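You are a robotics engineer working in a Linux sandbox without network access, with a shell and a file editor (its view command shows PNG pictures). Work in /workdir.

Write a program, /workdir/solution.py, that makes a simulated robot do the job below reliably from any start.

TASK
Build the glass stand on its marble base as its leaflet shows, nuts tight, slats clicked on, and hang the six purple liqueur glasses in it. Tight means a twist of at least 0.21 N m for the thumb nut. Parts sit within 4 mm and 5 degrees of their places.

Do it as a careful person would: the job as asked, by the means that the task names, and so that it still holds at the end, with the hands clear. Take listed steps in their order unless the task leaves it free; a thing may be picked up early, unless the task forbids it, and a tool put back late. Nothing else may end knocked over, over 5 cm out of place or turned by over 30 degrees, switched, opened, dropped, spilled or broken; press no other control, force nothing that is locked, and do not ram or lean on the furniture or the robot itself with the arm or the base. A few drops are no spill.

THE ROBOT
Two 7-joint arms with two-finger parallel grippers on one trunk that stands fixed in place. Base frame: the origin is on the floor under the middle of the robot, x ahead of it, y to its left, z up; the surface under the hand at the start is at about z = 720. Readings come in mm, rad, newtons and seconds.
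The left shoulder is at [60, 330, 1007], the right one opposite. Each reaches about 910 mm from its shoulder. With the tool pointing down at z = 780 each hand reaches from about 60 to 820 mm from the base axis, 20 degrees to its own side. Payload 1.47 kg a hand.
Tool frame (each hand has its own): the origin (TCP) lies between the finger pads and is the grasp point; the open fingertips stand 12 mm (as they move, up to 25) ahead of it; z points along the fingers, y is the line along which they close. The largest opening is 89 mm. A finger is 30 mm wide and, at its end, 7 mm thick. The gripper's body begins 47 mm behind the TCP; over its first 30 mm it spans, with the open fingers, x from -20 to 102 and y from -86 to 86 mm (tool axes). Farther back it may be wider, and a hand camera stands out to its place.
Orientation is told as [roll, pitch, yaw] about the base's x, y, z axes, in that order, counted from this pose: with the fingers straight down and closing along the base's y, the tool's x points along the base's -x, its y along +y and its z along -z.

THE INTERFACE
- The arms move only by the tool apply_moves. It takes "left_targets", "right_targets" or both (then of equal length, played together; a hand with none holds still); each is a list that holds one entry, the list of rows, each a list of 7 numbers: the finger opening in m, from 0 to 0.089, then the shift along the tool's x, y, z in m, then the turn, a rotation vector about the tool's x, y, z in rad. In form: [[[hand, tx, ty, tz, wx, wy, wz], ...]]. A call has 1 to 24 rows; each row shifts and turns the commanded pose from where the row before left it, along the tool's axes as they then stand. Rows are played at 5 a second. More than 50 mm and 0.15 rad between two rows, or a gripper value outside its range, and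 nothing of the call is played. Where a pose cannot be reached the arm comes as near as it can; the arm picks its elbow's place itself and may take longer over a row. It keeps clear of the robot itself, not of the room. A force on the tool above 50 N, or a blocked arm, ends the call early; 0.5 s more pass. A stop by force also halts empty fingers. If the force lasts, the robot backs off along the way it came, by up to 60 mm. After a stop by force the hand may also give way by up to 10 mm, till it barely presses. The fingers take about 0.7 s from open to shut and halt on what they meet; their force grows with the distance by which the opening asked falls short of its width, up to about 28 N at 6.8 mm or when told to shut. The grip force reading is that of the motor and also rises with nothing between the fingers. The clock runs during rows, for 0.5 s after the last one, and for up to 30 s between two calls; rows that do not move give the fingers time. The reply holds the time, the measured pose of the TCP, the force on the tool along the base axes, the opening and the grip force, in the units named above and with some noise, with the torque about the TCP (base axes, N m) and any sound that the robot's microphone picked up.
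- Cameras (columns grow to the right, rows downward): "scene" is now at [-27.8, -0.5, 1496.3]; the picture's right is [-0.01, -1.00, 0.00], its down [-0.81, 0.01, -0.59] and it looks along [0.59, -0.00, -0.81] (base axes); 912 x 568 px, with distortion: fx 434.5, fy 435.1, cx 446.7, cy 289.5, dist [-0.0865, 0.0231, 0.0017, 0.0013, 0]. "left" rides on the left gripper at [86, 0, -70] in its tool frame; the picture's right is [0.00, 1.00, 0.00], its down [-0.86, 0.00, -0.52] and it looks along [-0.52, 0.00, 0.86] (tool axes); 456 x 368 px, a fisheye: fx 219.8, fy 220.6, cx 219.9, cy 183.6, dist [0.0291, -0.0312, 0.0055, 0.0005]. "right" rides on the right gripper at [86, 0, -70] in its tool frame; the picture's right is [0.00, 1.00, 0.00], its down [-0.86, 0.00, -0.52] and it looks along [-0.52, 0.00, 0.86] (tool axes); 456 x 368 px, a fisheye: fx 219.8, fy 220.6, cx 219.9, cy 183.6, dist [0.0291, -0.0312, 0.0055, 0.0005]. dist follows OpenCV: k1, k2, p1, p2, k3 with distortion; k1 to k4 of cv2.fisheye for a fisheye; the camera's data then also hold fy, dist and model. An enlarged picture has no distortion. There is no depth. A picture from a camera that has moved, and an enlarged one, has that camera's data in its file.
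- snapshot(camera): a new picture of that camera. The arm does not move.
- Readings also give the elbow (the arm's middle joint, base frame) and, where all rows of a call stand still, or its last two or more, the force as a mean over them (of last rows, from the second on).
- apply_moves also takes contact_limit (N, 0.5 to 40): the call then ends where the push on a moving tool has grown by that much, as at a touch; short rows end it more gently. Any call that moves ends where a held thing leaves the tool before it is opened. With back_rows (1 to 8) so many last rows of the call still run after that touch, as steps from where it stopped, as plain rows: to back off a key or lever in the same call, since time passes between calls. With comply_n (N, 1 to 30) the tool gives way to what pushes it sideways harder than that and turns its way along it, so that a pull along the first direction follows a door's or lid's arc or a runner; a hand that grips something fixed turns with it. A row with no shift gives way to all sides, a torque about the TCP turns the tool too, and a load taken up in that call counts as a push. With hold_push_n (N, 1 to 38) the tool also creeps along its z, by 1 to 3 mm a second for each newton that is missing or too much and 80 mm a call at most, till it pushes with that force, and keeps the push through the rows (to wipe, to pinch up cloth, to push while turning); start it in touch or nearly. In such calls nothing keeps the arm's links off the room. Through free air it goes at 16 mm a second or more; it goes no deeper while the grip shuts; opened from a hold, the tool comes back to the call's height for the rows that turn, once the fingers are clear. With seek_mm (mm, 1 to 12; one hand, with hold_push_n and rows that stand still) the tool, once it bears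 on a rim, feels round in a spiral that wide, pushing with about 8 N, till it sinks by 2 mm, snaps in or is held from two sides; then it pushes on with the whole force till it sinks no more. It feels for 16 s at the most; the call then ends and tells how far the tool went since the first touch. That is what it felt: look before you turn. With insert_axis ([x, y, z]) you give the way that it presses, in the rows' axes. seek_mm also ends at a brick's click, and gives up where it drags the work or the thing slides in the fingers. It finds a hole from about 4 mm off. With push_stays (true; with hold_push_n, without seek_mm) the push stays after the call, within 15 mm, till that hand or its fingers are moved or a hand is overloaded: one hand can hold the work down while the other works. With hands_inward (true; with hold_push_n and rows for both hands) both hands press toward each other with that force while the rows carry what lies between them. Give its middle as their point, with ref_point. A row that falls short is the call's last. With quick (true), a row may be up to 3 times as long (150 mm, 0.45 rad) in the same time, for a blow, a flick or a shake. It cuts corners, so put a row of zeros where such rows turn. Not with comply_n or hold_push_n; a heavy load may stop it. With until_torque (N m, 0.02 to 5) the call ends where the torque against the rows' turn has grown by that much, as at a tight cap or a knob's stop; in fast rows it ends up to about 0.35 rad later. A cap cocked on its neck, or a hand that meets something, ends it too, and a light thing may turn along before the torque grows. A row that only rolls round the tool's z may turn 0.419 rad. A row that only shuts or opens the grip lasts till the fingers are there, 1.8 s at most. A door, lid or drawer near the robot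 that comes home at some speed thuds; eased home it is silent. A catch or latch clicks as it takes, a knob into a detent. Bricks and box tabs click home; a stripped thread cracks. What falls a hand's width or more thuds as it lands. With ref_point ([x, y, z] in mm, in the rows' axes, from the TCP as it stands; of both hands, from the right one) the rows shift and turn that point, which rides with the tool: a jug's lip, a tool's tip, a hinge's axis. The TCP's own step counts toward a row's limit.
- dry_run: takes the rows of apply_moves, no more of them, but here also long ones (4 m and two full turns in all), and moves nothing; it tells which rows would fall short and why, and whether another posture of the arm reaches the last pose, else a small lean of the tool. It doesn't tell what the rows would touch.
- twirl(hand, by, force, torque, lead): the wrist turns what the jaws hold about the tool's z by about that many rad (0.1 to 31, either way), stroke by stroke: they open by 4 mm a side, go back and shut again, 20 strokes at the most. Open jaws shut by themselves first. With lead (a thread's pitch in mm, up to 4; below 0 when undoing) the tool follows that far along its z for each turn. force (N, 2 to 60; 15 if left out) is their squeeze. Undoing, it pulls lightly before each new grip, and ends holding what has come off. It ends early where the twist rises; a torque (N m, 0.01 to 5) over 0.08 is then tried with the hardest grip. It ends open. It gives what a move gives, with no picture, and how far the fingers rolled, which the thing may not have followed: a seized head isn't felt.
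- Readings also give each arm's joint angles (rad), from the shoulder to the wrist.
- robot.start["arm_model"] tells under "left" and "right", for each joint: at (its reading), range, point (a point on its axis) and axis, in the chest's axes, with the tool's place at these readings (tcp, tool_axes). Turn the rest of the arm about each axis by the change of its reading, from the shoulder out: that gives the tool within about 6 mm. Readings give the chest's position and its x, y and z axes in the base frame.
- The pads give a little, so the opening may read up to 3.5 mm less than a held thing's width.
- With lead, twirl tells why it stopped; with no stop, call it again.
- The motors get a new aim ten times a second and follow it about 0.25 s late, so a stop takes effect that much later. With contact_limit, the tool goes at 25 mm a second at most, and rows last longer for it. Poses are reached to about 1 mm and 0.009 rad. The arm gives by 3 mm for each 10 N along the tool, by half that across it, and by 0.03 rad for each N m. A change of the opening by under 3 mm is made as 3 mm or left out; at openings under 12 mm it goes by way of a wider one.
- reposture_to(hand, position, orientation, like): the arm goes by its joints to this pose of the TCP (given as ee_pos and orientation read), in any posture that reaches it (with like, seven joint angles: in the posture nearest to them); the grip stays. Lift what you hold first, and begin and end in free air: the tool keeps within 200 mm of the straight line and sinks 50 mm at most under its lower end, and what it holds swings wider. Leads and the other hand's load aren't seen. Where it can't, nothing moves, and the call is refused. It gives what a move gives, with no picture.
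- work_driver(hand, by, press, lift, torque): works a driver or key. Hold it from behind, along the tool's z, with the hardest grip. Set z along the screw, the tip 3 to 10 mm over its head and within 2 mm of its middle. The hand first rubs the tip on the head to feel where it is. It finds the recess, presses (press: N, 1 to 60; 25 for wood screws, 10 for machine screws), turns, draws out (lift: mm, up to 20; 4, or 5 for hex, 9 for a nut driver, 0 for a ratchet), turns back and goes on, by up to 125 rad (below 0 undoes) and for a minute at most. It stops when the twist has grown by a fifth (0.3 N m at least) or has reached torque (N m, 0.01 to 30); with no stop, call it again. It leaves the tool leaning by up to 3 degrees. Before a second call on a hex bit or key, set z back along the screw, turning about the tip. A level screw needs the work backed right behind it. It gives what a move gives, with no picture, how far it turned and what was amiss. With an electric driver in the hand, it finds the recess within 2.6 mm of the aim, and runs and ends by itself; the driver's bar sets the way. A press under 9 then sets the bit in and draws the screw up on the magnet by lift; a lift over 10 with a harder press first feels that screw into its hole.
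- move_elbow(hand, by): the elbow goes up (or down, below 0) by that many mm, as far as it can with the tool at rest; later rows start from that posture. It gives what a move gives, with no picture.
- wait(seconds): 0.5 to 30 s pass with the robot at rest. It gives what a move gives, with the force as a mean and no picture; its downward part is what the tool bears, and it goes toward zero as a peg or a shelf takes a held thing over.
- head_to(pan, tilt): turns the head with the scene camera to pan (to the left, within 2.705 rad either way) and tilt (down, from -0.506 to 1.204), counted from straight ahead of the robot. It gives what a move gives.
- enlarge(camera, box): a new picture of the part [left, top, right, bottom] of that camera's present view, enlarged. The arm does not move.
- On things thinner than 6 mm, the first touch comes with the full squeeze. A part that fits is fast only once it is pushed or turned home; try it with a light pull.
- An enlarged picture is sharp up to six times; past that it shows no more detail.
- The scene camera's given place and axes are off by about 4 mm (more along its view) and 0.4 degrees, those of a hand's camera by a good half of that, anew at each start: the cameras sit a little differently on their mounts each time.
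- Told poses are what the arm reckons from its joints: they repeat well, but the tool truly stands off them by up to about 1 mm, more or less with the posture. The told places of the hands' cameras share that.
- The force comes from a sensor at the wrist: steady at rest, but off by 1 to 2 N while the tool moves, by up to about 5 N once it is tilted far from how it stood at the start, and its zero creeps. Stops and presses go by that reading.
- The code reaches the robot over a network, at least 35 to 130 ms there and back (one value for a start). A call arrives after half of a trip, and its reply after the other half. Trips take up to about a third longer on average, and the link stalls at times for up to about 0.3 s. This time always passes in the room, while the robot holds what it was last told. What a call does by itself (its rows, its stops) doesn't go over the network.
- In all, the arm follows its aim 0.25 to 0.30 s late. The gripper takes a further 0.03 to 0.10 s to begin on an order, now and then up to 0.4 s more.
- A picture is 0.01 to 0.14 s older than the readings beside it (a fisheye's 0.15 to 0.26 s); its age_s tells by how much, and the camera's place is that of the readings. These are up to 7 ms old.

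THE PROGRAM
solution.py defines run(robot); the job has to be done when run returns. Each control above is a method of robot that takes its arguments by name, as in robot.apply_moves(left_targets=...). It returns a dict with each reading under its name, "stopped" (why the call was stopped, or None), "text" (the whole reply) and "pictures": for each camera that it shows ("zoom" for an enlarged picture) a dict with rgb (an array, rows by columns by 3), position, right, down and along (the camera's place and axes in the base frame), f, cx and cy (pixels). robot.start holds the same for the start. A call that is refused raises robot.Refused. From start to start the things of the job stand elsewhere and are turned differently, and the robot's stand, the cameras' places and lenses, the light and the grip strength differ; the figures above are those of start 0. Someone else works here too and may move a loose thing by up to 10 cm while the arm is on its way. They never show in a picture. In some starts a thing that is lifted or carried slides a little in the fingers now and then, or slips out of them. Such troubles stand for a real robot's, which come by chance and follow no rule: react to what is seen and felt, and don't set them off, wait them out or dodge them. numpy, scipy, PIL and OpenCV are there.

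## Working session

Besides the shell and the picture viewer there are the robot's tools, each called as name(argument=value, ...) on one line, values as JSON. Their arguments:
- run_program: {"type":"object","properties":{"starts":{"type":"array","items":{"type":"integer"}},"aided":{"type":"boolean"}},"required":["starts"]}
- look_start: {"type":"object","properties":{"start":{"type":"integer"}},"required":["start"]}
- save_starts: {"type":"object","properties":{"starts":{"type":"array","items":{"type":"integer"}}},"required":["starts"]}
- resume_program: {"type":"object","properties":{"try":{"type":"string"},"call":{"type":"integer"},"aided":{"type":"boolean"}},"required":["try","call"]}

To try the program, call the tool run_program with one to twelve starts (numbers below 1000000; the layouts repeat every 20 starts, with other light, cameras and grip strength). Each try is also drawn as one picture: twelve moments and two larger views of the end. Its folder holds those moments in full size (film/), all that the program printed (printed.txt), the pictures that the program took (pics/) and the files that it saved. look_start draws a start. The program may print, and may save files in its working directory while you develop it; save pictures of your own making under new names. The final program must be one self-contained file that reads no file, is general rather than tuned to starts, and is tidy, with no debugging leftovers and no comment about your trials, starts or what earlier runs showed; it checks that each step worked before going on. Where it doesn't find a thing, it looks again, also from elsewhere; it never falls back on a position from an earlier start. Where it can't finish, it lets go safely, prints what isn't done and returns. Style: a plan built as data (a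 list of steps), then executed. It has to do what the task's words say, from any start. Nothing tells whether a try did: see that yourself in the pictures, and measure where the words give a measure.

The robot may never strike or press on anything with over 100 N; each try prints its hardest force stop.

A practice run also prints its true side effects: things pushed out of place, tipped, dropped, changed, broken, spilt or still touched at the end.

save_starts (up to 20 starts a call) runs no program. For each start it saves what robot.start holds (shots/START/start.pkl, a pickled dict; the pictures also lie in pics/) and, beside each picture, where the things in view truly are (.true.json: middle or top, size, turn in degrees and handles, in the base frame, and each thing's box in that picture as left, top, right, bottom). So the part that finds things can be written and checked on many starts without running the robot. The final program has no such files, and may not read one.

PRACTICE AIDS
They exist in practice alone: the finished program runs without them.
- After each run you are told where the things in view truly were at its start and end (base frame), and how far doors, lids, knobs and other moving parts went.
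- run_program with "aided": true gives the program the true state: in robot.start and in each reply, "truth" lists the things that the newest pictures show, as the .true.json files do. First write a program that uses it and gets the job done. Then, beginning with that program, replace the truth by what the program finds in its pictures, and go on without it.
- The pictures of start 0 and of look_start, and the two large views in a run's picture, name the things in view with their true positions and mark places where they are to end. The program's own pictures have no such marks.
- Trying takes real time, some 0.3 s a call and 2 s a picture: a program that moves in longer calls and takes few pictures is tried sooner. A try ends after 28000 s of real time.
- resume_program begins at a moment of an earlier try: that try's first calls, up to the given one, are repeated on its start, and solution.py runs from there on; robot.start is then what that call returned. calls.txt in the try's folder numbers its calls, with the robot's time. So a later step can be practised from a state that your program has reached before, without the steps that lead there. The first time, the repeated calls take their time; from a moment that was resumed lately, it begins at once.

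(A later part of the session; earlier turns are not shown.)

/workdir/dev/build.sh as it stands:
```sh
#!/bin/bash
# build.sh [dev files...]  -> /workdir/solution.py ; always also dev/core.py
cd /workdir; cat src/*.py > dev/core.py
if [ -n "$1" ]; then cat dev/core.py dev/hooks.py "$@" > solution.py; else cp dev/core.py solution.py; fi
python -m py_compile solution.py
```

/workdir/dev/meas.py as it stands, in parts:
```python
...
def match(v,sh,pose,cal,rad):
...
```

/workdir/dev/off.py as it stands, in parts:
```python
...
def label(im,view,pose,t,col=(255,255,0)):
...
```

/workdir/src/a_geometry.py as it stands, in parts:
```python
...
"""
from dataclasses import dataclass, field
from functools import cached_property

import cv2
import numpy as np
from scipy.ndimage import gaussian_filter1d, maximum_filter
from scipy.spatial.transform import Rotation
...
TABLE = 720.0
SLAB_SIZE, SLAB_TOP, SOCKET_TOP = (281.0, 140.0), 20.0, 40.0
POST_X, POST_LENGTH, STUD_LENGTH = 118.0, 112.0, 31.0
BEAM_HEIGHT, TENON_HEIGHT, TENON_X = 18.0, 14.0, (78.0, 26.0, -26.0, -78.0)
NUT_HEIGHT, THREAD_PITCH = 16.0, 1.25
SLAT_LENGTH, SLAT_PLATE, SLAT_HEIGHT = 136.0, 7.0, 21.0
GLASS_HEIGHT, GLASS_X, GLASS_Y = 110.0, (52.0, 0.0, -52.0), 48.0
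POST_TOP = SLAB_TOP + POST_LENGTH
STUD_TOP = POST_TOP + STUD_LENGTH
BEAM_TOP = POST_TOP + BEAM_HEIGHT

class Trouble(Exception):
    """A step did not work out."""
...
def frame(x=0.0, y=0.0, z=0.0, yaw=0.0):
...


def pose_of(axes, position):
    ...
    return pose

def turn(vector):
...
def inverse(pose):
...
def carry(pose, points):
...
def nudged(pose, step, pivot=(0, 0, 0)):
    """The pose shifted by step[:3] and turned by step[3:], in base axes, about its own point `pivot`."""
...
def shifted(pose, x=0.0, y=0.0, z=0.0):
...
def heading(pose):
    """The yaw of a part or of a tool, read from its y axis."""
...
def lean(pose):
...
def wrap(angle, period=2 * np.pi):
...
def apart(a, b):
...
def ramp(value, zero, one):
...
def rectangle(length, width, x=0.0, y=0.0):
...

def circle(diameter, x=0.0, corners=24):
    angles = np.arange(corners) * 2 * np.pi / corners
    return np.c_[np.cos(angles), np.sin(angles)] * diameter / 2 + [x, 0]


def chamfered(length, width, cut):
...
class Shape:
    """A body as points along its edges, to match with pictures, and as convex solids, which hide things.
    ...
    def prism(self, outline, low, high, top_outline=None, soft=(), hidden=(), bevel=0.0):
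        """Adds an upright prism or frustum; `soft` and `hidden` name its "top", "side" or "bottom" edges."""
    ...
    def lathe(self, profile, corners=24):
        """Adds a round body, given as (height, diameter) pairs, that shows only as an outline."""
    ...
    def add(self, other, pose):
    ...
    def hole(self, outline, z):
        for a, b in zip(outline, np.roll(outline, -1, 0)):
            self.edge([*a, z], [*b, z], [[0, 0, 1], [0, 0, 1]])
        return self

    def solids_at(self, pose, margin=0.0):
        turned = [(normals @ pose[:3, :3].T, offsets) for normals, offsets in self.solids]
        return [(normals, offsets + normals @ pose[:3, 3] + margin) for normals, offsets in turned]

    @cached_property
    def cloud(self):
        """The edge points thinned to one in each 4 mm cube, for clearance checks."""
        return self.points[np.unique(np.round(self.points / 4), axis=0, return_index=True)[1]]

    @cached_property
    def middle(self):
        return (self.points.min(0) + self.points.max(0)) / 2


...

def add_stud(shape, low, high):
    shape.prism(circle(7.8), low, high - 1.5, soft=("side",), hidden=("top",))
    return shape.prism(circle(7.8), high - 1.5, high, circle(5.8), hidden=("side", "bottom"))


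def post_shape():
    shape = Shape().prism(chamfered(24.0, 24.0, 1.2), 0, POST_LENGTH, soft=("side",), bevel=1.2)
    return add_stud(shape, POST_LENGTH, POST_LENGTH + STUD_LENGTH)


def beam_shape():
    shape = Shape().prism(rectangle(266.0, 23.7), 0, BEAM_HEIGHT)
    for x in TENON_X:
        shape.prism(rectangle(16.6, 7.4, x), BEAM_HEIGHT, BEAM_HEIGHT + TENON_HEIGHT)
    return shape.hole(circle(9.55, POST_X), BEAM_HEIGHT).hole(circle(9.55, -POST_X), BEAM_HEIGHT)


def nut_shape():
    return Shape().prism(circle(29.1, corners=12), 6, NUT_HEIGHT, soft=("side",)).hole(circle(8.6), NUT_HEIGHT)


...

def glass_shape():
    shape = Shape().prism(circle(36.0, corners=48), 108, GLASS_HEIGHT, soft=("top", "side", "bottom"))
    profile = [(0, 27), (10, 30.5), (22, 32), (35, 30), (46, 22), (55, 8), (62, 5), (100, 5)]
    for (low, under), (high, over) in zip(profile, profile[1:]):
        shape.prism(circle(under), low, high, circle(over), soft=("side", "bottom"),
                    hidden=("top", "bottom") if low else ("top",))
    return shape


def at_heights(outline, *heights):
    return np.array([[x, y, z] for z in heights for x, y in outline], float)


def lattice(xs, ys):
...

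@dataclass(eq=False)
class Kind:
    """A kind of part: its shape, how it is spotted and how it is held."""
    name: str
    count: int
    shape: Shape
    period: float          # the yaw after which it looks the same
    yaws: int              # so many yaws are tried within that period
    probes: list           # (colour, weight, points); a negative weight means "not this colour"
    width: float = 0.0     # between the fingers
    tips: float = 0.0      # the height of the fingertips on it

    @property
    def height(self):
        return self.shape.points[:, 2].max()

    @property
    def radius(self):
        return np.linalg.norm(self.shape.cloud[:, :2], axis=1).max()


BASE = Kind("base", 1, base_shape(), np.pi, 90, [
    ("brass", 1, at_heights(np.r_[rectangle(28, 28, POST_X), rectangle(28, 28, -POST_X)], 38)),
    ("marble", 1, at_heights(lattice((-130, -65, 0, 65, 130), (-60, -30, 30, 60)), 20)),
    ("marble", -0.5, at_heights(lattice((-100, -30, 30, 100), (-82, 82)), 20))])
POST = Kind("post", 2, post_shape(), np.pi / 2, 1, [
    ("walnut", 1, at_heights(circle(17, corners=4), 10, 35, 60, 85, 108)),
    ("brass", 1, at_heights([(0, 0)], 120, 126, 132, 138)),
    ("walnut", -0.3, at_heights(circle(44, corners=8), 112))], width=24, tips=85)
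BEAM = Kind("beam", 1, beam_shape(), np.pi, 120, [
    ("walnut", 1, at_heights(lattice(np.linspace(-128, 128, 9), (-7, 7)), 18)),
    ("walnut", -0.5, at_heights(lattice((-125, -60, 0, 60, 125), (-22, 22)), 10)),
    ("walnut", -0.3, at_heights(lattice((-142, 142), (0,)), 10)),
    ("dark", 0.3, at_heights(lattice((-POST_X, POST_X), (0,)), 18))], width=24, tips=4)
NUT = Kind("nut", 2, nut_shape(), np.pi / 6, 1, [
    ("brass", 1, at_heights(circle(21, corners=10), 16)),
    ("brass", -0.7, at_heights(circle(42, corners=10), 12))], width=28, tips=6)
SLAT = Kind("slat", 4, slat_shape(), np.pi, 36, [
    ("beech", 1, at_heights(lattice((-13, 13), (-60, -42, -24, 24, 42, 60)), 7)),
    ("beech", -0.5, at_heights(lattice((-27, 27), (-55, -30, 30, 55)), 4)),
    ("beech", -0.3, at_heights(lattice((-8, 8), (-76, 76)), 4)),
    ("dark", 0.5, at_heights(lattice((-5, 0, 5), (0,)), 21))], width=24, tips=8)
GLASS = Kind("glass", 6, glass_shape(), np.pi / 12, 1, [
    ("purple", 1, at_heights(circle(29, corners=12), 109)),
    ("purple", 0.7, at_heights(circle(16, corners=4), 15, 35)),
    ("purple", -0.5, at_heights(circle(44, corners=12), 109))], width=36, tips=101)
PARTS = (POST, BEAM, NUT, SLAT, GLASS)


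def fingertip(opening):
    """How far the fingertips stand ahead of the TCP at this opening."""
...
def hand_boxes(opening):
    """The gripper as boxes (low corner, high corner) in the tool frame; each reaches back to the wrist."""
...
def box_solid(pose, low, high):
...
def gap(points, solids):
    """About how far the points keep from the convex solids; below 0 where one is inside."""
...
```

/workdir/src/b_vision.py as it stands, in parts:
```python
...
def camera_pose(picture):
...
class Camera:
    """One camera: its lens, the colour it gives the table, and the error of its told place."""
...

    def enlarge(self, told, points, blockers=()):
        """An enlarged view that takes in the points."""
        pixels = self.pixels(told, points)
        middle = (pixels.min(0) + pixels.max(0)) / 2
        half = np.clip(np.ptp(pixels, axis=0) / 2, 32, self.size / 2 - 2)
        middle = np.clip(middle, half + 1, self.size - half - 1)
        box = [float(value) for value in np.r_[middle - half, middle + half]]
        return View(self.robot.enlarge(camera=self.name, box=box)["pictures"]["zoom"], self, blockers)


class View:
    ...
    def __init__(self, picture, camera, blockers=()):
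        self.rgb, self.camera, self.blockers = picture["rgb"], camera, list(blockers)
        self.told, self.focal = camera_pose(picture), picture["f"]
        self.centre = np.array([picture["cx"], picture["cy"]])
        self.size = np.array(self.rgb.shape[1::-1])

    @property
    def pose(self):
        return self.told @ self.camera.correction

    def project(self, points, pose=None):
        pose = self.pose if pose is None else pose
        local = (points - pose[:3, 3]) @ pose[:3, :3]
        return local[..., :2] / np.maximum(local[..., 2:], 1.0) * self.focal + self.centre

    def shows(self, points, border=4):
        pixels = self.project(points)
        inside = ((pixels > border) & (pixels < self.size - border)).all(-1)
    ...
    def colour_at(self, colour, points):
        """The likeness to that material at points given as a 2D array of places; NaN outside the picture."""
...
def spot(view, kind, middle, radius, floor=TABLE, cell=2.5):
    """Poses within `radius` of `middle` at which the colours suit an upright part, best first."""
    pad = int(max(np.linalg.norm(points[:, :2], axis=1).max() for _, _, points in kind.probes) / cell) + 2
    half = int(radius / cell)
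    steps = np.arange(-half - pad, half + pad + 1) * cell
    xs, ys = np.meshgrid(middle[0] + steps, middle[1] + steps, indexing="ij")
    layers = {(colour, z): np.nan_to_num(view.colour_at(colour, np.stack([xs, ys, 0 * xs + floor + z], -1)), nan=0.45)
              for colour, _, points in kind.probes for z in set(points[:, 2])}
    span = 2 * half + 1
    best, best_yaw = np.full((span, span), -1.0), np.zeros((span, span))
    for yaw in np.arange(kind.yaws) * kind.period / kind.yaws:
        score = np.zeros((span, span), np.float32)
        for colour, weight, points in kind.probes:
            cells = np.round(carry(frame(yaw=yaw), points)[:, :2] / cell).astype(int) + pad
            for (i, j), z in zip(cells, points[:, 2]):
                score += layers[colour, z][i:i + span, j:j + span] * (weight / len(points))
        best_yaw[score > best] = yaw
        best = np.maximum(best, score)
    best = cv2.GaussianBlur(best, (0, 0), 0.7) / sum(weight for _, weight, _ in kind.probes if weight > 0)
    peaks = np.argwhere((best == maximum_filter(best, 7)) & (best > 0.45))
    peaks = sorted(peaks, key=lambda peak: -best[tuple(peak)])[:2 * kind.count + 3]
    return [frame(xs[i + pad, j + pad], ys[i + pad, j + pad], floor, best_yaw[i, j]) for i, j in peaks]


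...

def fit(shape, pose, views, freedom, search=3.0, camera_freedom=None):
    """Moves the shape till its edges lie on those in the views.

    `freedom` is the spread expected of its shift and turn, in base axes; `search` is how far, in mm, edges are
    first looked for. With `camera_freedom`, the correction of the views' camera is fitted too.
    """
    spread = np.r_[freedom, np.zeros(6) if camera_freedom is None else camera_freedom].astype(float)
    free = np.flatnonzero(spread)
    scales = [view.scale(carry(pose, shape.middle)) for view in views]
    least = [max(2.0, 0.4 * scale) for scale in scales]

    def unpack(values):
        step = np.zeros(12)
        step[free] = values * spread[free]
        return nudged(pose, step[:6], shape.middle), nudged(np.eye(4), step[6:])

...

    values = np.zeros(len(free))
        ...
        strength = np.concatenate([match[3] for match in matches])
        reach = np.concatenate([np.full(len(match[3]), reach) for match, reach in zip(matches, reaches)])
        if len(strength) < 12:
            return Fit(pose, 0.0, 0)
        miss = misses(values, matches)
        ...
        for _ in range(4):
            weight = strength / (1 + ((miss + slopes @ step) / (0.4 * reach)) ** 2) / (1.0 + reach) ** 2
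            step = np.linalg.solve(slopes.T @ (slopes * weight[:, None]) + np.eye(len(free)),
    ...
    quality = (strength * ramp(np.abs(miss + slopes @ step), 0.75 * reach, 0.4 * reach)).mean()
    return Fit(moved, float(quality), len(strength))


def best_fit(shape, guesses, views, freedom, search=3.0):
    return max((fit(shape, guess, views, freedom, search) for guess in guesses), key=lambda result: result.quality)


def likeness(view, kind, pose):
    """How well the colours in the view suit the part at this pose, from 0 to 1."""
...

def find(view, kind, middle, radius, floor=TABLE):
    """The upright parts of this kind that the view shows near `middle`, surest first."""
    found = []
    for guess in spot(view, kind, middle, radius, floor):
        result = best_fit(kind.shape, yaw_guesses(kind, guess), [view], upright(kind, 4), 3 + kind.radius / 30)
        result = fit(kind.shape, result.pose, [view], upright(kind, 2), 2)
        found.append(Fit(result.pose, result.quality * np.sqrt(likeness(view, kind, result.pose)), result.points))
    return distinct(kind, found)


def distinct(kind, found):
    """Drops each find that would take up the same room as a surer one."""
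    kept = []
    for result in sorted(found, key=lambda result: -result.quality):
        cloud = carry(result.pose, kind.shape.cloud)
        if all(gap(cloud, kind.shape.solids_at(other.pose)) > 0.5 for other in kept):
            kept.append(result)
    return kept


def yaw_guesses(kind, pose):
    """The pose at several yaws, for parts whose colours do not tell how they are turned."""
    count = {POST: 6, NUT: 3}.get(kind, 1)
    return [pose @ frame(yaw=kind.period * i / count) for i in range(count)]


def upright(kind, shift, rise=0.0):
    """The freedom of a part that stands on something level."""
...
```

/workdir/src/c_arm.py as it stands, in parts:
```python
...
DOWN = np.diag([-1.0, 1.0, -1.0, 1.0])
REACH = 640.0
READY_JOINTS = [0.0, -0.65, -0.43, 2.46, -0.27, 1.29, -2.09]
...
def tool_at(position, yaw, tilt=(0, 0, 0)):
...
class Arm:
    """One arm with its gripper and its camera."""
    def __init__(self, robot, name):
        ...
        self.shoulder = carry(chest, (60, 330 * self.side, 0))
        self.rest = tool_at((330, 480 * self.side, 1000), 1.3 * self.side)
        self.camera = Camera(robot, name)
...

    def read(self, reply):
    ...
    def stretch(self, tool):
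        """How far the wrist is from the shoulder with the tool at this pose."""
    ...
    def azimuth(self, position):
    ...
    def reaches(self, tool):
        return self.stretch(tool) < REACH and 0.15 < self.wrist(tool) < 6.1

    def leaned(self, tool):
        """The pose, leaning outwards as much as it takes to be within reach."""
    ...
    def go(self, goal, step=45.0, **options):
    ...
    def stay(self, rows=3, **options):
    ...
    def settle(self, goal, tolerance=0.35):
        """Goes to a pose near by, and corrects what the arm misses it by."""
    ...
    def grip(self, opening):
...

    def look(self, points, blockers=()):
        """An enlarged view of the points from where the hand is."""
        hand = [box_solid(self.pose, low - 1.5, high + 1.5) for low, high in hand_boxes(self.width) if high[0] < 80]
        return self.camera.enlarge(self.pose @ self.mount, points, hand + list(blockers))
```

```bash
cd /workdir && python - <<'E'
import re
p='src/a_geometry.py'; s=open(p).read()
def rep(a,b,cnt=1):
    global s
    assert a in s, a
    s=s.replace(a,b,cnt)
rep('''from dataclasses import dataclass, field
from functools import cached_property
''','''from copy import copy
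from dataclasses import dataclass
from functools import cached_property
from itertools import islice, product
''')
rep('from scipy.ndimage import gaussian_filter1d, maximum_filter','from scipy.ndimage import binary_opening, distance_transform_edt, gaussian_filter1d, label, maximum_filter')
rep('''NUT_HEIGHT, THREAD_PITCH = 16.0, 1.25''','''NUT_HEIGHT, THREAD_PITCH, NUT_TORQUE = 16.0, 1.25, 0.3''')
rep('''GLASS_HEIGHT, GLASS_X, GLASS_Y = 110.0, (52.0, 0.0, -52.0), 48.0''','''GLASS_HEIGHT, GLASS_X, GLASS_Y, GLASS_Z = 110.0, (52.0, 0.0, -52.0), 48.0, 49.7''')
rep('''STUD_TOP = POST_TOP + STUD_LENGTH
''','')
rep('''def circle(diameter, x=0.0, corners=24):
    angles = np.arange(corners) * 2 * np.pi / corners''','''def circle(diameter, x=0.0, corners=24, phase=0.0):
    angles = (np.arange(corners) + phase) * 2 * np.pi / corners''')
a=s.index('def add_stud'); b=s.index('def beam_shape')
s=s[:a]+'''def post_shape():
    shape, tip = Shape(), POST_LENGTH + STUD_LENGTH
    shape.prism(chamfered(24.0, 24.0, 1.2), 0, POST_LENGTH, soft=("side",), bevel=1.2)
    shape.prism(circle(7.8), POST_LENGTH, tip - 1.5, soft=("side",), hidden=("top",))
    return shape.prism(circle(7.8), tip - 1.5, tip, circle(5.8), hidden=("side", "bottom"))


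'''+s[b:]
rep('''    return Shape().prism(circle(29.1, corners=12), 6, NUT_HEIGHT, soft=("side",)).hole(circle(8.6), NUT_HEIGHT)''',
'''    shape = Shape().prism(circle(29.1, corners=12, phase=0.5), 6, NUT_HEIGHT, soft=("side",))
    return shape.hole(circle(8.6), NUT_HEIGHT)''')
a=s.index('def glass_shape'); b=s.index('def at_heights')
s=s[:a]+'''def glass_shape():
    """A glass, upside down."""
    shape = Shape().lathe([(108.3, 35.6), (GLASS_HEIGHT, 35.6)], corners=48)
    return shape.lathe([(0, 33), (10, 35.5), (20, 35.5), (30, 33.5), (40, 27), (47, 18), (53, 8), (59, 5), (100, 5)])


'''+s[b:]
rep('''    width: float = 0.0     # between the fingers
    tips: float = 0.0      # the height of the fingertips on it

    @property
    def height(self):
        return self.shape.points[:, 2].max()

    @property
    def radius(self):''','''    sure: float = 0.55     # a find counts from this score on
    grips: tuple = ()      # (width, height of the fingertips, yaw); the first is the one to build with

    @cached_property
    def height(self):
        return self.shape.points[:, 2].max()

    @cached_property
    def radius(self):''')
rep('width=24, tips=85)','grips=((24, 85, 0),))')
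rep('width=24, tips=4)','grips=((24, 4, 0),))')
rep('width=28, tips=6)','sure=0.5, grips=((28, 6, 0),))')
rep('width=24, tips=8)','grips=((24, 8, 0), (38, 3, np.pi / 2)))')
rep('width=36, tips=101)','sure=0.4, grips=((36, 101, 0),))')
rep('''PARTS = (POST, BEAM, NUT, SLAT, GLASS)
''','''KINDS = (POST, BEAM, NUT, SLAT, GLASS)


@dataclass(eq=False)
class Part:
    kind: Kind
    pose: np.ndarray
    quality: float = 1.0

    @property
    def cloud(self):
        return carry(self.pose, self.kind.shape.cloud)

    def solids(self, margin=0.0):
        return self.kind.shape.solids_at(self.pose, margin)

    def within(self, pose):
        """The part, given in a frame that has this pose."""
        return Part(self.kind, pose @ self.pose, self.quality)


def joined(parts):
    shape = Shape()
    for part in parts:
        shape.add(part.kind.shape, part.pose)
    return shape
''')
open(p,'w').write(s)

p='src/b_vision.py'; s=open(p).read()
rep('''    def enlarge(self, told, points, blockers=()):
        """An enlarged view that takes in the points."""
        pixels = self.pixels(told, points)
        middle = (pixels.min(0) + pixels.max(0)) / 2
        half = np.clip(np.ptp(pixels, axis=0) / 2, 32, self.size / 2 - 2)
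''','''    def enlarge(self, told, points, blockers=()):
        """An enlarged view that takes in the points, as far as the camera can."""
        pixels = np.clip(self.pixels(told, points), 0, self.size)
        middle = (pixels.min(0) + pixels.max(0)) / 2
        half = np.clip(np.ptp(pixels, axis=0) * 0.54 + 6, 32, self.size / 2 - 2)
''')
rep('''        self.size = np.array(self.rgb.shape[1::-1])

    @property
    def pose(self):
        return self.told @ self.camera.correction
''','''        self.size = np.array(self.rgb.shape[1::-1])
        self.lab = cv2.cvtColor(self.rgb.astype(np.float32) / 255, cv2.COLOR_RGB2Lab)

    @property
    def pose(self):
        return self.told @ self.camera.correction

    def past(self, parts, margin=1.0):
        """The same view, with these parts among what blocks it."""
        view = copy(self)
        view.blockers = self.blockers + [solid for part in parts for solid in part.solids(margin)]
        return view
''')
rep('''    @cached_property
    def lab(self):
        return cv2.cvtColor(self.rgb.astype(np.float32) / 255, cv2.COLOR_RGB2Lab)

''','')
rep('''    peaks = sorted(peaks, key=lambda peak: -best[tuple(peak)])[:2 * kind.count + 3]
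    return [frame(xs[i + pad, j + pad], ys[i + pad, j + pad], floor, best_yaw[i, j]) for i, j in peaks]
''','''    poses = (frame(xs[i + pad, j + pad], ys[i + pad, j + pad], floor, best_yaw[i, j])
             for i, j in sorted(peaks, key=lambda peak: -best[tuple(peak)])[:60])
    return list(islice((pose for pose in poses if in_sight(view, kind, pose)), 2 * kind.count + 3))


def in_sight(view, kind, pose):
    points = np.vstack([points for _, weight, points in kind.probes if weight > 0])
    return view.shows(carry(pose, points)).mean() > 0.8
''')
rep('''def fit(shape, pose, views, freedom, search=3.0, camera_freedom=None):
    """Moves the shape till its edges lie on those in the views.

    `freedom` is the spread expected of its shift and turn, in base axes; `search` is how far, in mm, edges are
    first looked for. With `camera_freedom`, the correction of the views' camera is fitted too.
    """''','''def fit(shape, pose, views, freedom, search=3.0, axes=np.eye(3), camera_freedom=None):
    """Moves the shape till its edges lie on those in the views.

    `freedom` is the spread expected of its shift and turn along `axes`; `search` is how far, in mm, edges are
    first looked for. With `camera_freedom`, the correction of the views' camera is fitted too.
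    """''')
rep('''        return nudged(pose, step[:6], shape.middle), nudged(np.eye(4), step[6:])''',
'''        return nudged(pose, np.r_[axes @ step[:3], axes @ step[3:6]], shape.middle), nudged(np.eye(4), step[6:])''')
rep('''        reach = np.concatenate([np.full(len(match[3]), reach) for match, reach in zip(matches, reaches)])
''','''        counts = np.array([len(match[3]) for match in matches])
        reach, say = np.repeat(reaches, counts), np.repeat(np.minimum(1, 150 / (counts + 1)), counts)
''')
rep('weight = strength / (1 +','weight = say * strength / (1 +')
rep('''@dataclass
class Fit:
    pose: np.ndarray
    quality: float       # the share of the visible edge points that lie on an edge of the picture
    points: int
''','''@dataclass
class Fit:
    pose: np.ndarray
    quality: float       # the share of the visible edge points that lie on an edge of the picture
''')
rep('return Fit(pose, 0.0, 0)','return Fit(pose, 0.0)')
rep('return Fit(moved, float(quality), len(strength))','return Fit(moved, float(quality))')
rep('''def best_fit(shape, guesses, views, freedom, search=3.0):
    return max((fit(shape, guess, views, freedom, search) for guess in guesses), key=lambda result: result.quality)
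''','''def best_fit(shape, guesses, *how):
    return max((fit(shape, guess, *how) for guess in guesses), key=lambda result: result.quality)
''')
a=s.index('def find('); b=s.index('def yaw_guesses')
s=s[:a]+'''def find(view, kind, middle, radius, floor=TABLE):
    """The upright parts of this kind that the view shows near `middle`."""
    found = []
    for guess in spot(view, kind, middle, radius, floor):
        result = best_fit(kind.shape, yaw_guesses(kind, guess), [view], upright(kind, 4), 3 + kind.radius / 30)
        result = fit(kind.shape, result.pose, [view], upright(kind, 2), 2)
        found.append(Part(kind, result.pose, result.quality * np.sqrt(likeness(view, kind, result.pose))))
    return distinct([part for part in found if part.quality > kind.sure])


def distinct(parts):
    """The parts, surest first, without those that would take up the same room as a surer one."""
    kept = []
    for part in sorted(parts, key=lambda part: -part.quality):
        if all(gap(part.cloud, other.solids()) > -1 for other in kept):
            kept.append(part)
    return kept


'''+s[b:]
rep('''    return [pose @ frame(yaw=kind.period * i / count) for i in range(count)]''','''    return [pose @ frame(yaw=wrap(kind.period * i / count, kind.period)) for i in range(count)]''')
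open(p,'w').write(s)

p='src/c_arm.py'; s=open(p).read()
rep("self.rest = tool_at((330, 480 * self.side, 1000), 1.3 * self.side)","self.rest = tool_at((330, 480 * self.side, 1030), 1.3 * self.side)")
rep("0.15 < self.wrist(tool) < 6.1","0.3 < self.wrist(tool) < 5.9")
rep('''    def look(self, points, blockers=()):
        """An enlarged view of the points from where the hand is."""
        hand = [box_solid(self.pose, low - 1.5, high + 1.5) for low, high in hand_boxes(self.width) if high[0] < 80]
        return self.camera.enlarge(self.pose @ self.mount, points, hand + list(blockers))
''','''    def unfold(self):
        """At the resting place: takes the usual posture if the upper arm is turned over."""
        if abs(self.joints[2]) > 1.2:
            self.read(self.robot.reposture_to(hand=self.name, position=self.rest[:3, 3].tolist(),
                                              orientation=[0.0, 0.0, float(heading(self.rest))], like=READY_JOINTS))

    def look(self, points):
        """An enlarged view of the points from where the hand is, once it has come to rest."""
        self.stay(1)
        hand = [box_solid(self.pose, low - 1.5, high + 1.5) for low, high in hand_boxes(self.width) if high[0] < 80]
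        return self.camera.enlarge(self.pose @ self.mount, points, hand)
''')
open(p,'w').write(s)
E
cat > src/d_bench.py <<'E'
# ------------------------------------------------------------------------------------------ the bench

CELL = 5.0
GRID = np.stack(np.meshgrid(np.arange(150, 1000, CELL), np.arange(-700, 700, CELL), TABLE, indexing="ij"), -1)[:, :, 0]
PLAY = 9.0             # the fingers open by this much more than a part is wide
LEAST_ROOM = 3.0       # between the hand and anything that it is not to touch
LEAFLET_SLOPE = 0.5    # the leaflets behind the work lean back by at least this much for each mm of height


def cells(points):
    index = np.round((np.asarray(points)[..., :2] - GRID[0, 0, :2]) / CELL).astype(int)
    return tuple(np.moveaxis(np.clip(index, 0, np.array(GRID.shape[:2]) - 1), -1, 0))


def footprint(points):
    """The cells of the table that lie under the points' convex hull."""
    hull = cv2.convexHull(np.transpose(cells(points))[:, ::-1].astype(np.int32))
    return cv2.fillConvexPoly(np.zeros(GRID.shape[:2], np.uint8), hull, 1) > 0


def distance_to(mask):
    return distance_transform_edt(~mask) * CELL


def around(position, radius, low=TABLE, high=TABLE):
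    return at_heights(circle(2 * radius) + position[:2], low, high)


@dataclass(eq=False)
class Grasp:
    """One way to hold a part, with the room that it leaves and the loose part that is nearest to the hand."""
    arm: Arm
    part: Part
    tool: np.ndarray
    width: float
    room: float
    nearest: Part

    @property
    def cost(self):
        tight = 3 * ramp(self.room, 15, LEAST_ROOM) + 20 * (self.room < LEAST_ROOM) + 40 * (self.hemmed_in)
        return tight + 4 * lean(self.tool) + strain(self.arm, self.tool)

    @property
    def hemmed_in(self):
        return self.room < LEAST_ROOM and self.nearest is None


def strain(arm, tool):
    """How ill a pose suits an arm: best is near by, with the camera on the robot's side."""
    return arm.stretch(tool) / 300 + 0.25 * abs(arm.wrist(tool) - 0.8)


def building_grip(kind):
    """The tool's pose in the frame of a part that it holds for building."""
    width, tips, _ = kind.grips[0]
    return frame(z=tips + fingertip(width)) @ DOWN


def alike(part):
    """The poses in which the part would look just the same."""
    return [part.pose @ frame(yaw=yaw) for yaw in np.arange(0, 2 * np.pi - 0.01, part.kind.period)]


class Bench:
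    """What is known of the table: the stand as far as it is built, the loose parts and where the top is bare."""

    def __init__(self):
        self.stand = None
        self.built = [Part(BASE, frame())]
        self.loose, self.mistaken = [], []
        self.bare = np.zeros(GRID.shape[:2], bool)

    def standing(self, but=()):
        return [part.within(self.stand) for part in self.built if part not in but]

    def locate(self, view, guesses, search=5.0):
        """Takes the stand's pose from the view, if it shows near one of the guesses."""
        shape = joined(self.built)
        result = best_fit(shape, guesses, [view], (search, search, 0, 0, 0, search / 200), search) if guesses else None
        result = result and fit(shape, result.pose, [view], (2, 2, 0, 0, 0, 0.01), 2)
        if not result or result.quality < 0.5:
            return False
        before = 0.0 if self.stand is None else heading(self.stand)
        self.stand = frame(*result.pose[:2, 3], TABLE, before + wrap(heading(result.pose) - before, np.pi))
        return True

    def update(self, view, middle, radius):
        """Brings the loose parts and the bare top up to date with what the view shows."""
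        view, stand = view.past(self.standing()), self.standing()
        wanted = [kind for kind in KINDS if sum(part.kind is kind for part in self.built) < kind.count]
        seen = [part for kind in wanted for part in find(view, kind, middle, radius)]
        seen = [part for part in distinct(seen) if gap(part.cloud, stand[0].solids()) > -2 and not self.known_false(part)]
        kept = [part for part in self.loose if part.kind in wanted
                and not any(new.kind is part.kind and apart(new.pose, part.pose) < 22 for new in seen)
                and not (in_sight(view, part.kind, part.pose) and likeness(view, part.kind, part.pose) < 0.25)]
        self.loose = seen + kept
        self.bare |= binary_opening(np.nan_to_num(view.colour_at("table", GRID)) > 0.5, iterations=1)
        for part in stand[:1] + seen:
            self.bare |= distance_to(footprint(part.cloud)) < 15

    def known_false(self, part):
        return sum(other.kind is part.kind and apart(other.pose, part.pose) < 15 for other in self.mistaken) > 1

    def top(self):
        """The cells of the bare top that hang together with the stand's place."""
        regions = label(binary_opening(self.bare, iterations=2))[0]
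        return regions == max(1, regions[cells(self.stand[:3, 3])])

    def room_meter(self, but=()):
        """A function that tells how far the hand keeps from all else, and which loose part is nearest."""
        parts = [(part, part.cloud, part.solids()) for part in self.standing() + self.loose if part not in but]
        backs = np.where(self.top(), GRID[..., 0], 0).max(0)
        backs = np.where(backs > 0, maximum_filter(backs, 7), np.inf)

        def room(tool, opening):
            boxes = hand_boxes(opening)
            corners = carry(tool, [(x, y, high[2]) for low, high in boxes for x, y in product(*zip(low[:2], high[:2]))])
            heights = corners[:, 2] - TABLE
            gaps = [((backs[cells(corners)[1]] + LEAFLET_SLOPE * heights - corners[:, 0]).min(), None),
                    (heights.min() * 8, None)]
            for part, cloud, solids in parts:
                if apart(part.pose, tool) < part.kind.radius + 160:
                    local = carry(inverse(tool), cloud)[:, None]
                    outside = np.maximum(np.maximum(boxes[:, 0] - local, local - boxes[:, 1]), 0)
                    least = min(np.sqrt((outside ** 2).sum(2).min()), gap(corners, solids))
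                    gaps.append((least, part if part in self.loose else None))
            fixed = min(least for least, part in gaps if part is None)
            return (fixed, None) if fixed < LEAST_ROOM else min(gaps, key=lambda entry: entry[0])

        return room

    def grasps(self, part, arms, to_build):
        """The ways in which these arms can take the part, best first: to build with it, or just to move it."""
        room, found = self.room_meter([part]), []
        grips, pitches = (part.kind.grips[:1], [0]) if to_build else (part.kind.grips, np.linspace(-0.6, 0.6, 9))
        for (width, tips, yaw), pitch, pose in product(grips, pitches, alike(part)):
            tip = pose @ frame(z=tips + 15 * abs(np.sin(pitch)), yaw=yaw) @ DOWN @ pose_of(turn([0, pitch, 0]), 0)
            tool = tip @ frame(z=-fingertip(width))
            able = [arm for arm in arms if arm.reaches(tool) and arm.reaches(shifted(tool, z=30))]
            if able:
                space = room(tool, width + PLAY)
                found += [Grasp(arm, part, tool, width, *space) for arm in able]
        return sorted(found, key=lambda grasp: grasp.cost)

    def free_places(self, kind, near, keep_off):
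        """Poses at which a part could be put down, out of the way of the work; roomy and near ones first."""
        lanes = carry(self.stand, at_heights(rectangle(190, 250), 0))
        taken = ~self.top() | keep_off | footprint(self.standing()[0].cloud) | footprint(lanes)
        for part in self.loose:
            taken |= footprint(part.cloud)
        space = distance_to(taken)
        spots = GRID[::2, ::2][space[::2, ::2] > 15]
        spots = spots[np.argsort(np.linalg.norm(spots[:, :2] - near[:2], axis=1))]
        yaws = np.arange(0, kind.period, np.pi / 6) if kind.period > 2 else [0]
        for margin, position, yaw in product((30, 18, 8), spots, yaws):
            pose = frame(*position, yaw)
            if space[cells(position)] > margin + 10 and space[cells(carry(pose, kind.shape.cloud))].min() > margin:
                yield Part(kind, pose)


E
cat > src/e_job.py <<'E'
# -------------------------------------------------------------------------------------------- the job

CRUISE = 905.0         # the hand and its load travel above this height
ATTEMPTS = 5
FIRM_HOLD = (0.8, 0.6, 0.8, 0.006, 0.008, 0.006)
SLIDING_HOLD = (4.0, 0.6, 4.0, 0.02, 0.12, 0.02)


@dataclass(eq=False)
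class Step:
    """One step of the plan. Offsets are from the part's place, in the stand's axes."""
    name: str
    action: object
    part: Part = None        # in its place in the stand's frame
    guides: tuple = ()       # the built parts by which that place is measured
    hover: tuple = ()        # the offset at which the part waits while the place is measured
    way: tuple = ()          # the offsets by which it then goes in, before it is lowered
    touch: float = 0.0       # how far above its place it comes to bear
    pushes: tuple = ()       # the forces, in N, with which it is pressed home, in turn till it clicks
    glances: tuple = ()      # further places to measure from, as offsets of the hand along its own axes


class Job:
    """Carries out the steps with one arm at a time, while the other one rests."""

    def __init__(self, robot):
        self.robot, self.bench = robot, Bench()
        self.arms = [Arm(robot, "left"), Arm(robot, "right")]
        self.arm, self.scene = self.arms[0], Camera(robot, "scene")
        self.held, self.held_width, self.misses = None, 0.0, 0

    def perform(self, step):
        for attempt in range(ATTEMPTS):
            try:
                if attempt:
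                    self.survey()
                return step.action(self, step)
            except (Trouble, self.robot.Refused) as trouble:
                print(f"Trying to {step.name}: {trouble}.")
        raise Trouble(f"could not {step.name}")

    # Moving

    def load(self, tool=None):
        """What is in the fingers, with the tool at this pose or where it is."""
        return [self.held.within(self.arm.pose if tool is None else tool)] if self.held else []

    def check_grip(self):
        if self.held and abs(self.arm.width - self.held_width) > 4:
            kind, self.held = self.held.kind, None
            self.arm.grip(self.held_width + PLAY)
            raise Trouble(f"the {kind.name} slipped out of the fingers")

    def move(self, goal, step=45.0, **options):
        """True if the hand got there, False if it was stopped."""
        arrived = self.arm.go(goal, step, **options)
        self.check_grip()
        return arrived

    def feel_to(self, goal, limit=5.0):
        """Goes slowly where nothing should be in the way."""
        if not self.move(goal, 15, contact_limit=limit):
            raise Trouble("something is in the way")

    def aloft(self, tool, floor=CRUISE):
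        """The pose, raised till the hand and its load are above the floor, and leaning as the reach demands."""
        for _ in range(4):
            tips = carry(tool, at_heights(rectangle(30, 60), 25))
            lowest = min(points[:, 2].min() for points in [tips] + [part.cloud for part in self.load(tool)])
            tool = self.arm.leaned(shifted(tool, z=max(0.0, floor - lowest)))
        return tool

    def rise(self):
        goal = self.aloft(self.arm.pose)
        if goal[2, 3] > self.arm.pose[2, 3] + 4 and not self.move(goal, 20):
            raise Trouble("the hand caught on something as it rose")

    def fly(self, goal):
        """Takes the hand up and over the goal."""
        self.rise()
        goal = self.aloft(goal)
        if not self.move(goal) or np.linalg.norm(goal[:3, 3] - self.arm.pose[:3, 3]) > 15 and not self.move(goal):
            raise Trouble("the arm did not get there")

    def park(self):
        if apart(self.arm.pose, self.arm.rest) > 20:
            self.fly(self.arm.rest)
        if not self.held:
            self.arm.unfold()

    def use(self, arm):
        if arm is not self.arm:
            self.park()
            self.arm = arm

    # Looking

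    def scene_view(self, xs, ys):
        return self.scene.enlarge(camera_pose(self.scene.lens), at_heights(lattice(xs, ys), TABLE, TABLE + 110))

    def survey(self):
        """Finds the stand and the loose parts anew with the scene camera, then the stand from close by."""
        self.park()
        whole = self.scene_view((250, 850), (-380, 480))
        if not self.bench.locate(whole, spot(whole, BASE, (520, 50), 320, cell=4)[:3] + self.stand_guess()):
            raise Trouble("the marble base is not to be seen")
        rough = self.bench.stand
        halves = [self.scene_view(rough[0, 3] + np.array((-260, 300)), rough[1, 3] + np.array(ys))
                  for ys in ((-440, 0), (0, 400))]
        near_end = carry(rough, (-POST_X / 2, 0, 0))
        self.fly(tool_at(near_end + [0, 0, 220], self.arm.azimuth(near_end) + 0.7 * self.arm.side))
        view = self.arm.look(around(rough[:3, 3], 190)).past(self.load())
        if not self.bench.locate(view, spot(view, BASE, rough[:3, 3], 60)[:2] + [rough], 8):
            raise Trouble("the marble base is not where it seemed to be")
        self.scene.correction = inverse(whole.told) @ self.bench.stand @ inverse(rough) @ whole.pose
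        for half in [whole] + halves:
            self.bench.update(half, self.bench.stand[:3, 3], 440)

    def stand_guess(self):
        return [] if self.bench.stand is None else [self.bench.stand]

    def look_round(self, position, radius=150.0):
        view = self.arm.look(around(position, radius, TABLE, TABLE + 60))
        self.bench.update(view.past(self.load()), position, radius)

    def search(self, kind):
        """Looks over the whole bench with the hand cameras till a loose part of this kind turns up."""
        x, y = self.bench.stand[:2, 3]
        for side, ahead in product((190, -230, 0, 340, -380), (-140, 120)):
            position = np.array([max(x + ahead, 280), y + side, TABLE + 220])
            self.use(self.arms[position[1] < 0])
            self.arm.grip(89)
            self.fly(tool_at(position, self.arm.azimuth(position) + 0.7 * self.arm.side))
            self.look_round(position, 190)
            if any(part.kind is kind for part in self.bench.loose):
                return
        raise Trouble(f"no loose {kind.name} is to be seen")

    def check_hold(self, view):
        """Measures how the part sits in the fingers, also after it has slid."""
        (part,), tool = self.load(), self.arm.pose
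        shape, axes, pads = part.kind.shape, tool[:3, :3], carry(inverse(self.held.pose), (0, 0, 15))
        firm = fit(shape, part.pose, [view], FIRM_HOLD, 2, axes)
        slides = [(0, 0, 0)] + [slide for slide in product((-5, 0, 5), (0, 5, 10), (-0.12, 0, 0.12))
                                if firm.quality < 0.9 * self.held.quality]
        guesses = [nudged(part.pose, np.r_[axes @ (x, 0, z), axes[:, 1] * pitch], pads) for x, z, pitch in slides]
        slid = best_fit(shape, guesses, [view], SLIDING_HOLD, 3, axes)
        best = slid if slid.quality > firm.quality + 0.04 else firm
        if best.quality < 0.8 * part.kind.sure:
            raise Trouble(f"the {part.kind.name} does not sit in the fingers as it should")
        self.held = Part(part.kind, inverse(tool) @ best.pose, best.quality)

    def measure(self, part):
        """Where a built part is, as seen from where the hand is."""
        placed = part.within(self.bench.stand)
        view = self.arm.look(placed.cloud).past(self.bench.standing([part]), 0)
        guesses = yaw_guesses(NUT, placed.pose) if part.kind is NUT else [placed.pose]
        return best_fit(part.kind.shape, guesses, [view], (2, 2, 1.5, 0.02, 0.02, 0.1 * (part.kind is not GLASS)), 4)

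    # Picking up and putting down

    def take(self, part, arms, to_build):
        """Picks the part up, or else changes what is known or what is in the way. True if it is held now."""
        grasps = self.bench.grasps(part, arms, to_build)
        if grasps:
            self.use(grasps[0].arm)
            self.fly(grasps[0].tool)
            self.arm.grip(grasps[0].width + PLAY)
            self.look_round(part.pose[:3, 3])
            again = [new for new in self.bench.loose if new.kind is part.kind and apart(new.pose, part.pose) < 22]
            if not again:
                return False
            part = again[0]
            grasps = self.bench.grasps(part, [self.arm], to_build)
        if grasps and grasps[0].room >= LEAST_ROOM:
            return self.grasp(grasps[0])
        if grasps and grasps[0].nearest:
            self.set_aside(grasps[0].nearest, distance_to(footprint(part.cloud)) < 110)
        elif to_build:
            self.set_aside(part, distance_to(footprint(part.cloud)) < 40, arms)
        else:
            raise Trouble(f"the {part.kind.name} lies where no hand can take it")
        return False

    def grasp(self, grasp):
        arm, part, kind = self.arm, grasp.part, grasp.part.kind
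        hold = inverse(grasp.tool) @ part.pose
        back = frame(z=carry(hold, kind.shape.cloud)[:, 2].min() - fingertip(grasp.width) - 15)
        self.fly(grasp.tool @ back)
        self.feel_to(arm.leaned(grasp.tool @ back))
        view = arm.look(part.cloud).past(self.bench.standing() + [new for new in self.bench.loose if new is not part])
        seen = best_fit(kind.shape, yaw_guesses(kind, part.pose), [view], upright(kind, 4), 5)
        seen = fit(kind.shape, seen.pose, [view], upright(kind, 2), 2)
        self.bench.loose.remove(part)
        if seen.quality * np.sqrt(likeness(view, kind, seen.pose)) < kind.sure:
            self.bench.mistaken.append(part)
            self.rise()
            self.look_round(part.pose[:3, 3])
            return False
        tool = seen.pose @ inverse(hold)
        arm.settle(arm.leaned(tool @ back), 0.8)
        self.feel_to(tool)
        arm.settle(tool, 0.6)
        arm.grip(grasp.width - PLAY)
        self.held, self.held_width = Part(kind, inverse(arm.pose) @ seen.pose, 1.0), grasp.width
        self.misses = 0
        self.check_grip()
        self.move(shifted(arm.pose, z=30), 10)
        self.check_hold(arm.look(self.load()[0].cloud))
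        return True

    def release(self):
        self.held = None
        self.arm.grip(self.held_width + PLAY)

    def set_aside(self, part, keep_off, arms=()):
        """Moves a loose part to a free place; with `arms`, to one where one of these can take it for building."""
        if self.take(part, self.arms, False):
            self.put_down(keep_off, arms)

    def put_down(self, keep_off=False, arms=()):
        arm, kind = self.arm, self.held.kind
        for _ in range(3):
            part, tool = self.free_place(keep_off, arms or [arm])
            self.fly(tool)
            self.look_round(part.pose[:3, 3])
            if all(gap(part.cloud, other.solids()) > 5 for other in self.bench.loose):
                break
        else:
            raise Trouble(f"there is no free place for the {kind.name}")
        self.check_hold(arm.look(self.load()[0].cloud))
        tool = part.pose @ inverse(self.held.pose)
        self.feel_to(shifted(tool, z=10))
        if self.move(shifted(tool, z=-8), 2, contact_limit=2.5):
            raise Trouble(f"the {kind.name} found nothing to stand on")
        self.release()
        self.bench.loose.append(part)
        self.move(arm.leaned(arm.pose @ frame(z=-30)), 10)

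    def free_place(self, keep_off, arms):
        """A free place for the held part and the tool's pose there."""
        kind, room = self.held.kind, self.bench.room_meter()
        for part in self.bench.free_places(kind, self.arm.pose[:3, 3], keep_off):
            if all(arm.stretch(part.pose @ building_grip(kind)) > REACH - 40 for arm in arms):
                continue
            tools = [pose @ inverse(self.held.pose) for pose in alike(part)]
            for tool in sorted(filter(self.arm.reaches, tools), key=lambda tool: strain(self.arm, tool)):
                if room(tool, self.held_width + PLAY)[0] > 12:
                    return Part(kind, tool @ self.held.pose), tool
        raise Trouble(f"there is no free place for the {kind.name}")

    # The steps

    def prepare(self, step):
        for self.arm in self.arms:
            self.park()
        self.arm = self.arms[0]
        self.survey()

    def calibrate(self, step):
        """Corrects each hand camera's told place by looking at the near socket from several sides."""
        for arm in self.arms:
            self.use(arm)
            arm.grip(40)
            socket, room, views = carry(self.bench.stand, (-POST_X, 0, SOCKET_TOP)), self.bench.room_meter(), []
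            for height, wrist in ((170, 0.7), (70, 0.7), (70, 2.3), (150, 3.8)):
                tool = tool_at(socket + [0, 0, height], arm.azimuth(socket) + arm.side * wrist)
                while min(room(tool @ frame(yaw=yaw), 40)[0] for yaw in np.arange(0, 6.2, 0.4)) < 20 and height < 170:
                    tool, height = shifted(tool, z=10), height + 10
                if not views:
                    self.fly(tool)
                self.move(tool, 20)
                views.append(arm.look(around(socket, 0.55 * height, TABLE + SLAB_TOP, socket[2])))
                if len(views) == 1 and not self.bench.locate(views[0], [self.bench.stand], 8):
                    raise Trouble("the base is not where it was")
            before, result = arm.camera.correction, Fit(self.bench.stand, 0)
            for search, shift in ((5, 2.5), (1.5, 1)):
                result = fit(BASE.shape, result.pose, views, upright(BASE, 5), search,
                             camera_freedom=[shift] * 3 + [shift / 400] * 3)
            if result.quality < 0.6:
                arm.camera.correction = before
                raise Trouble("the views of the base do not agree")
            self.bench.stand = result.pose

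    def builders(self, step, stand):
        """The arms that reach the step's place, and the way to it, with the stand at this pose."""
        tools = [stand @ shifted(step.part.pose, *offset) @ building_grip(step.part.kind)
                 for offset in (step.hover, *step.way)]
        return [arm for arm in self.arms if max(map(arm.stretch, tools)) < REACH]

    def bring_near(self, step):
        """If the arm on a part's side cannot reach that part's place, pulls the base nearer by its socket."""
        bench = self.bench
        sides = {kind: self.arms[sum(part.pose[1, 3] - bench.stand[1, 3] for part in bench.loose
                                     if part.kind is kind) < 0] for kind in KINDS}

        def handy(stand):
            return all(sides[step.part.kind] in self.builders(step, stand) for step in PLAN if step.way)

        for _ in range(8):
            if handy(bench.stand):
                return
            slab, edge, options = bench.standing()[0].cloud, distance_to(~bench.top()), []
            for length, angle in product(range(10, 170, 5), np.linspace(-0.5, 0.5, 9)):
                way = (bench.stand @ frame(yaw=angle))[:3, 0] * -1
                shift = way * (length + 10)
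                if handy(shifted(bench.stand, *(way * length))) and edge[cells(slab + shift)].min() > 5:
                    swept = distance_to(footprint(np.r_[slab, slab + shift]))
                    gaps = [(swept[cells(part.cloud)].min(), part) for part in bench.loose]
                    cost = length + sum(60 * (space < 12) + 15 * ramp(space, 25, 10) for space, _ in gaps)
                    options.append((cost, shift, swept, [part for space, part in gaps if space < 12]))
            if not options:
                return
            _, shift, swept, blockers = min(options, key=lambda option: option[0])
            if blockers:
                self.set_aside(blockers[0], swept < 60)
            else:
                self.drag(shift)
        raise Trouble("the base is still too far away")

    def drag(self, shift):
        bench, room = self.bench, self.bench.room_meter()
        socket = Part(POST, bench.stand @ frame(-POST_X, 0, SLAB_TOP + 4 + fingertip(32)))
        options = [(arm, pose @ DOWN) for arm, pose in product(self.arms, alike(socket)) if arm.reaches(pose @ DOWN)]
        arm, tool = min(options, key=lambda option: strain(*option) - 0.5 * min(
            room(shifted(option[1], *(share * shift + [0, 0, 30])), 44)[0] for share in (0, 0.5, 1)).clip(None, 20))
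        self.use(arm)
        self.fly(tool)
        arm.grip(44)
        before = bench.stand
        if not bench.locate(arm.look(around(tool[:3, 3], 150)), [before]) or apart(before, bench.stand) > 4:
            raise Trouble("the base is not where it was")
        self.feel_to(bench.stand @ inverse(before) @ tool)
        arm.grip(22)
        if abs(arm.width - 32) < 3:
            self.move(shifted(arm.pose, *shift), 4)
        arm.grip(44)
        guess = frame(*(arm.pose[:3, 3] - tool[:3, 3]) * [1, 1, 0]) @ bench.stand
        self.rise()
        if not bench.locate(arm.look(around(guess[:3, 3], 170)), [guess], 8):
            raise Trouble("the base did not follow")

    def fetch(self, step):
        """Picks up a part for the step, first clearing the way in and whatever hems that part in."""
        bench, kind = self.bench, step.part.kind
        for _ in range(12):
            arms = self.builders(step, bench.stand)
            if not arms:
                raise Trouble("no arm reaches its place")
            parts = sorted((part for part in bench.loose if part.kind is kind), key=lambda part: -part.quality)
            if not parts:
                self.search(kind)
                continue
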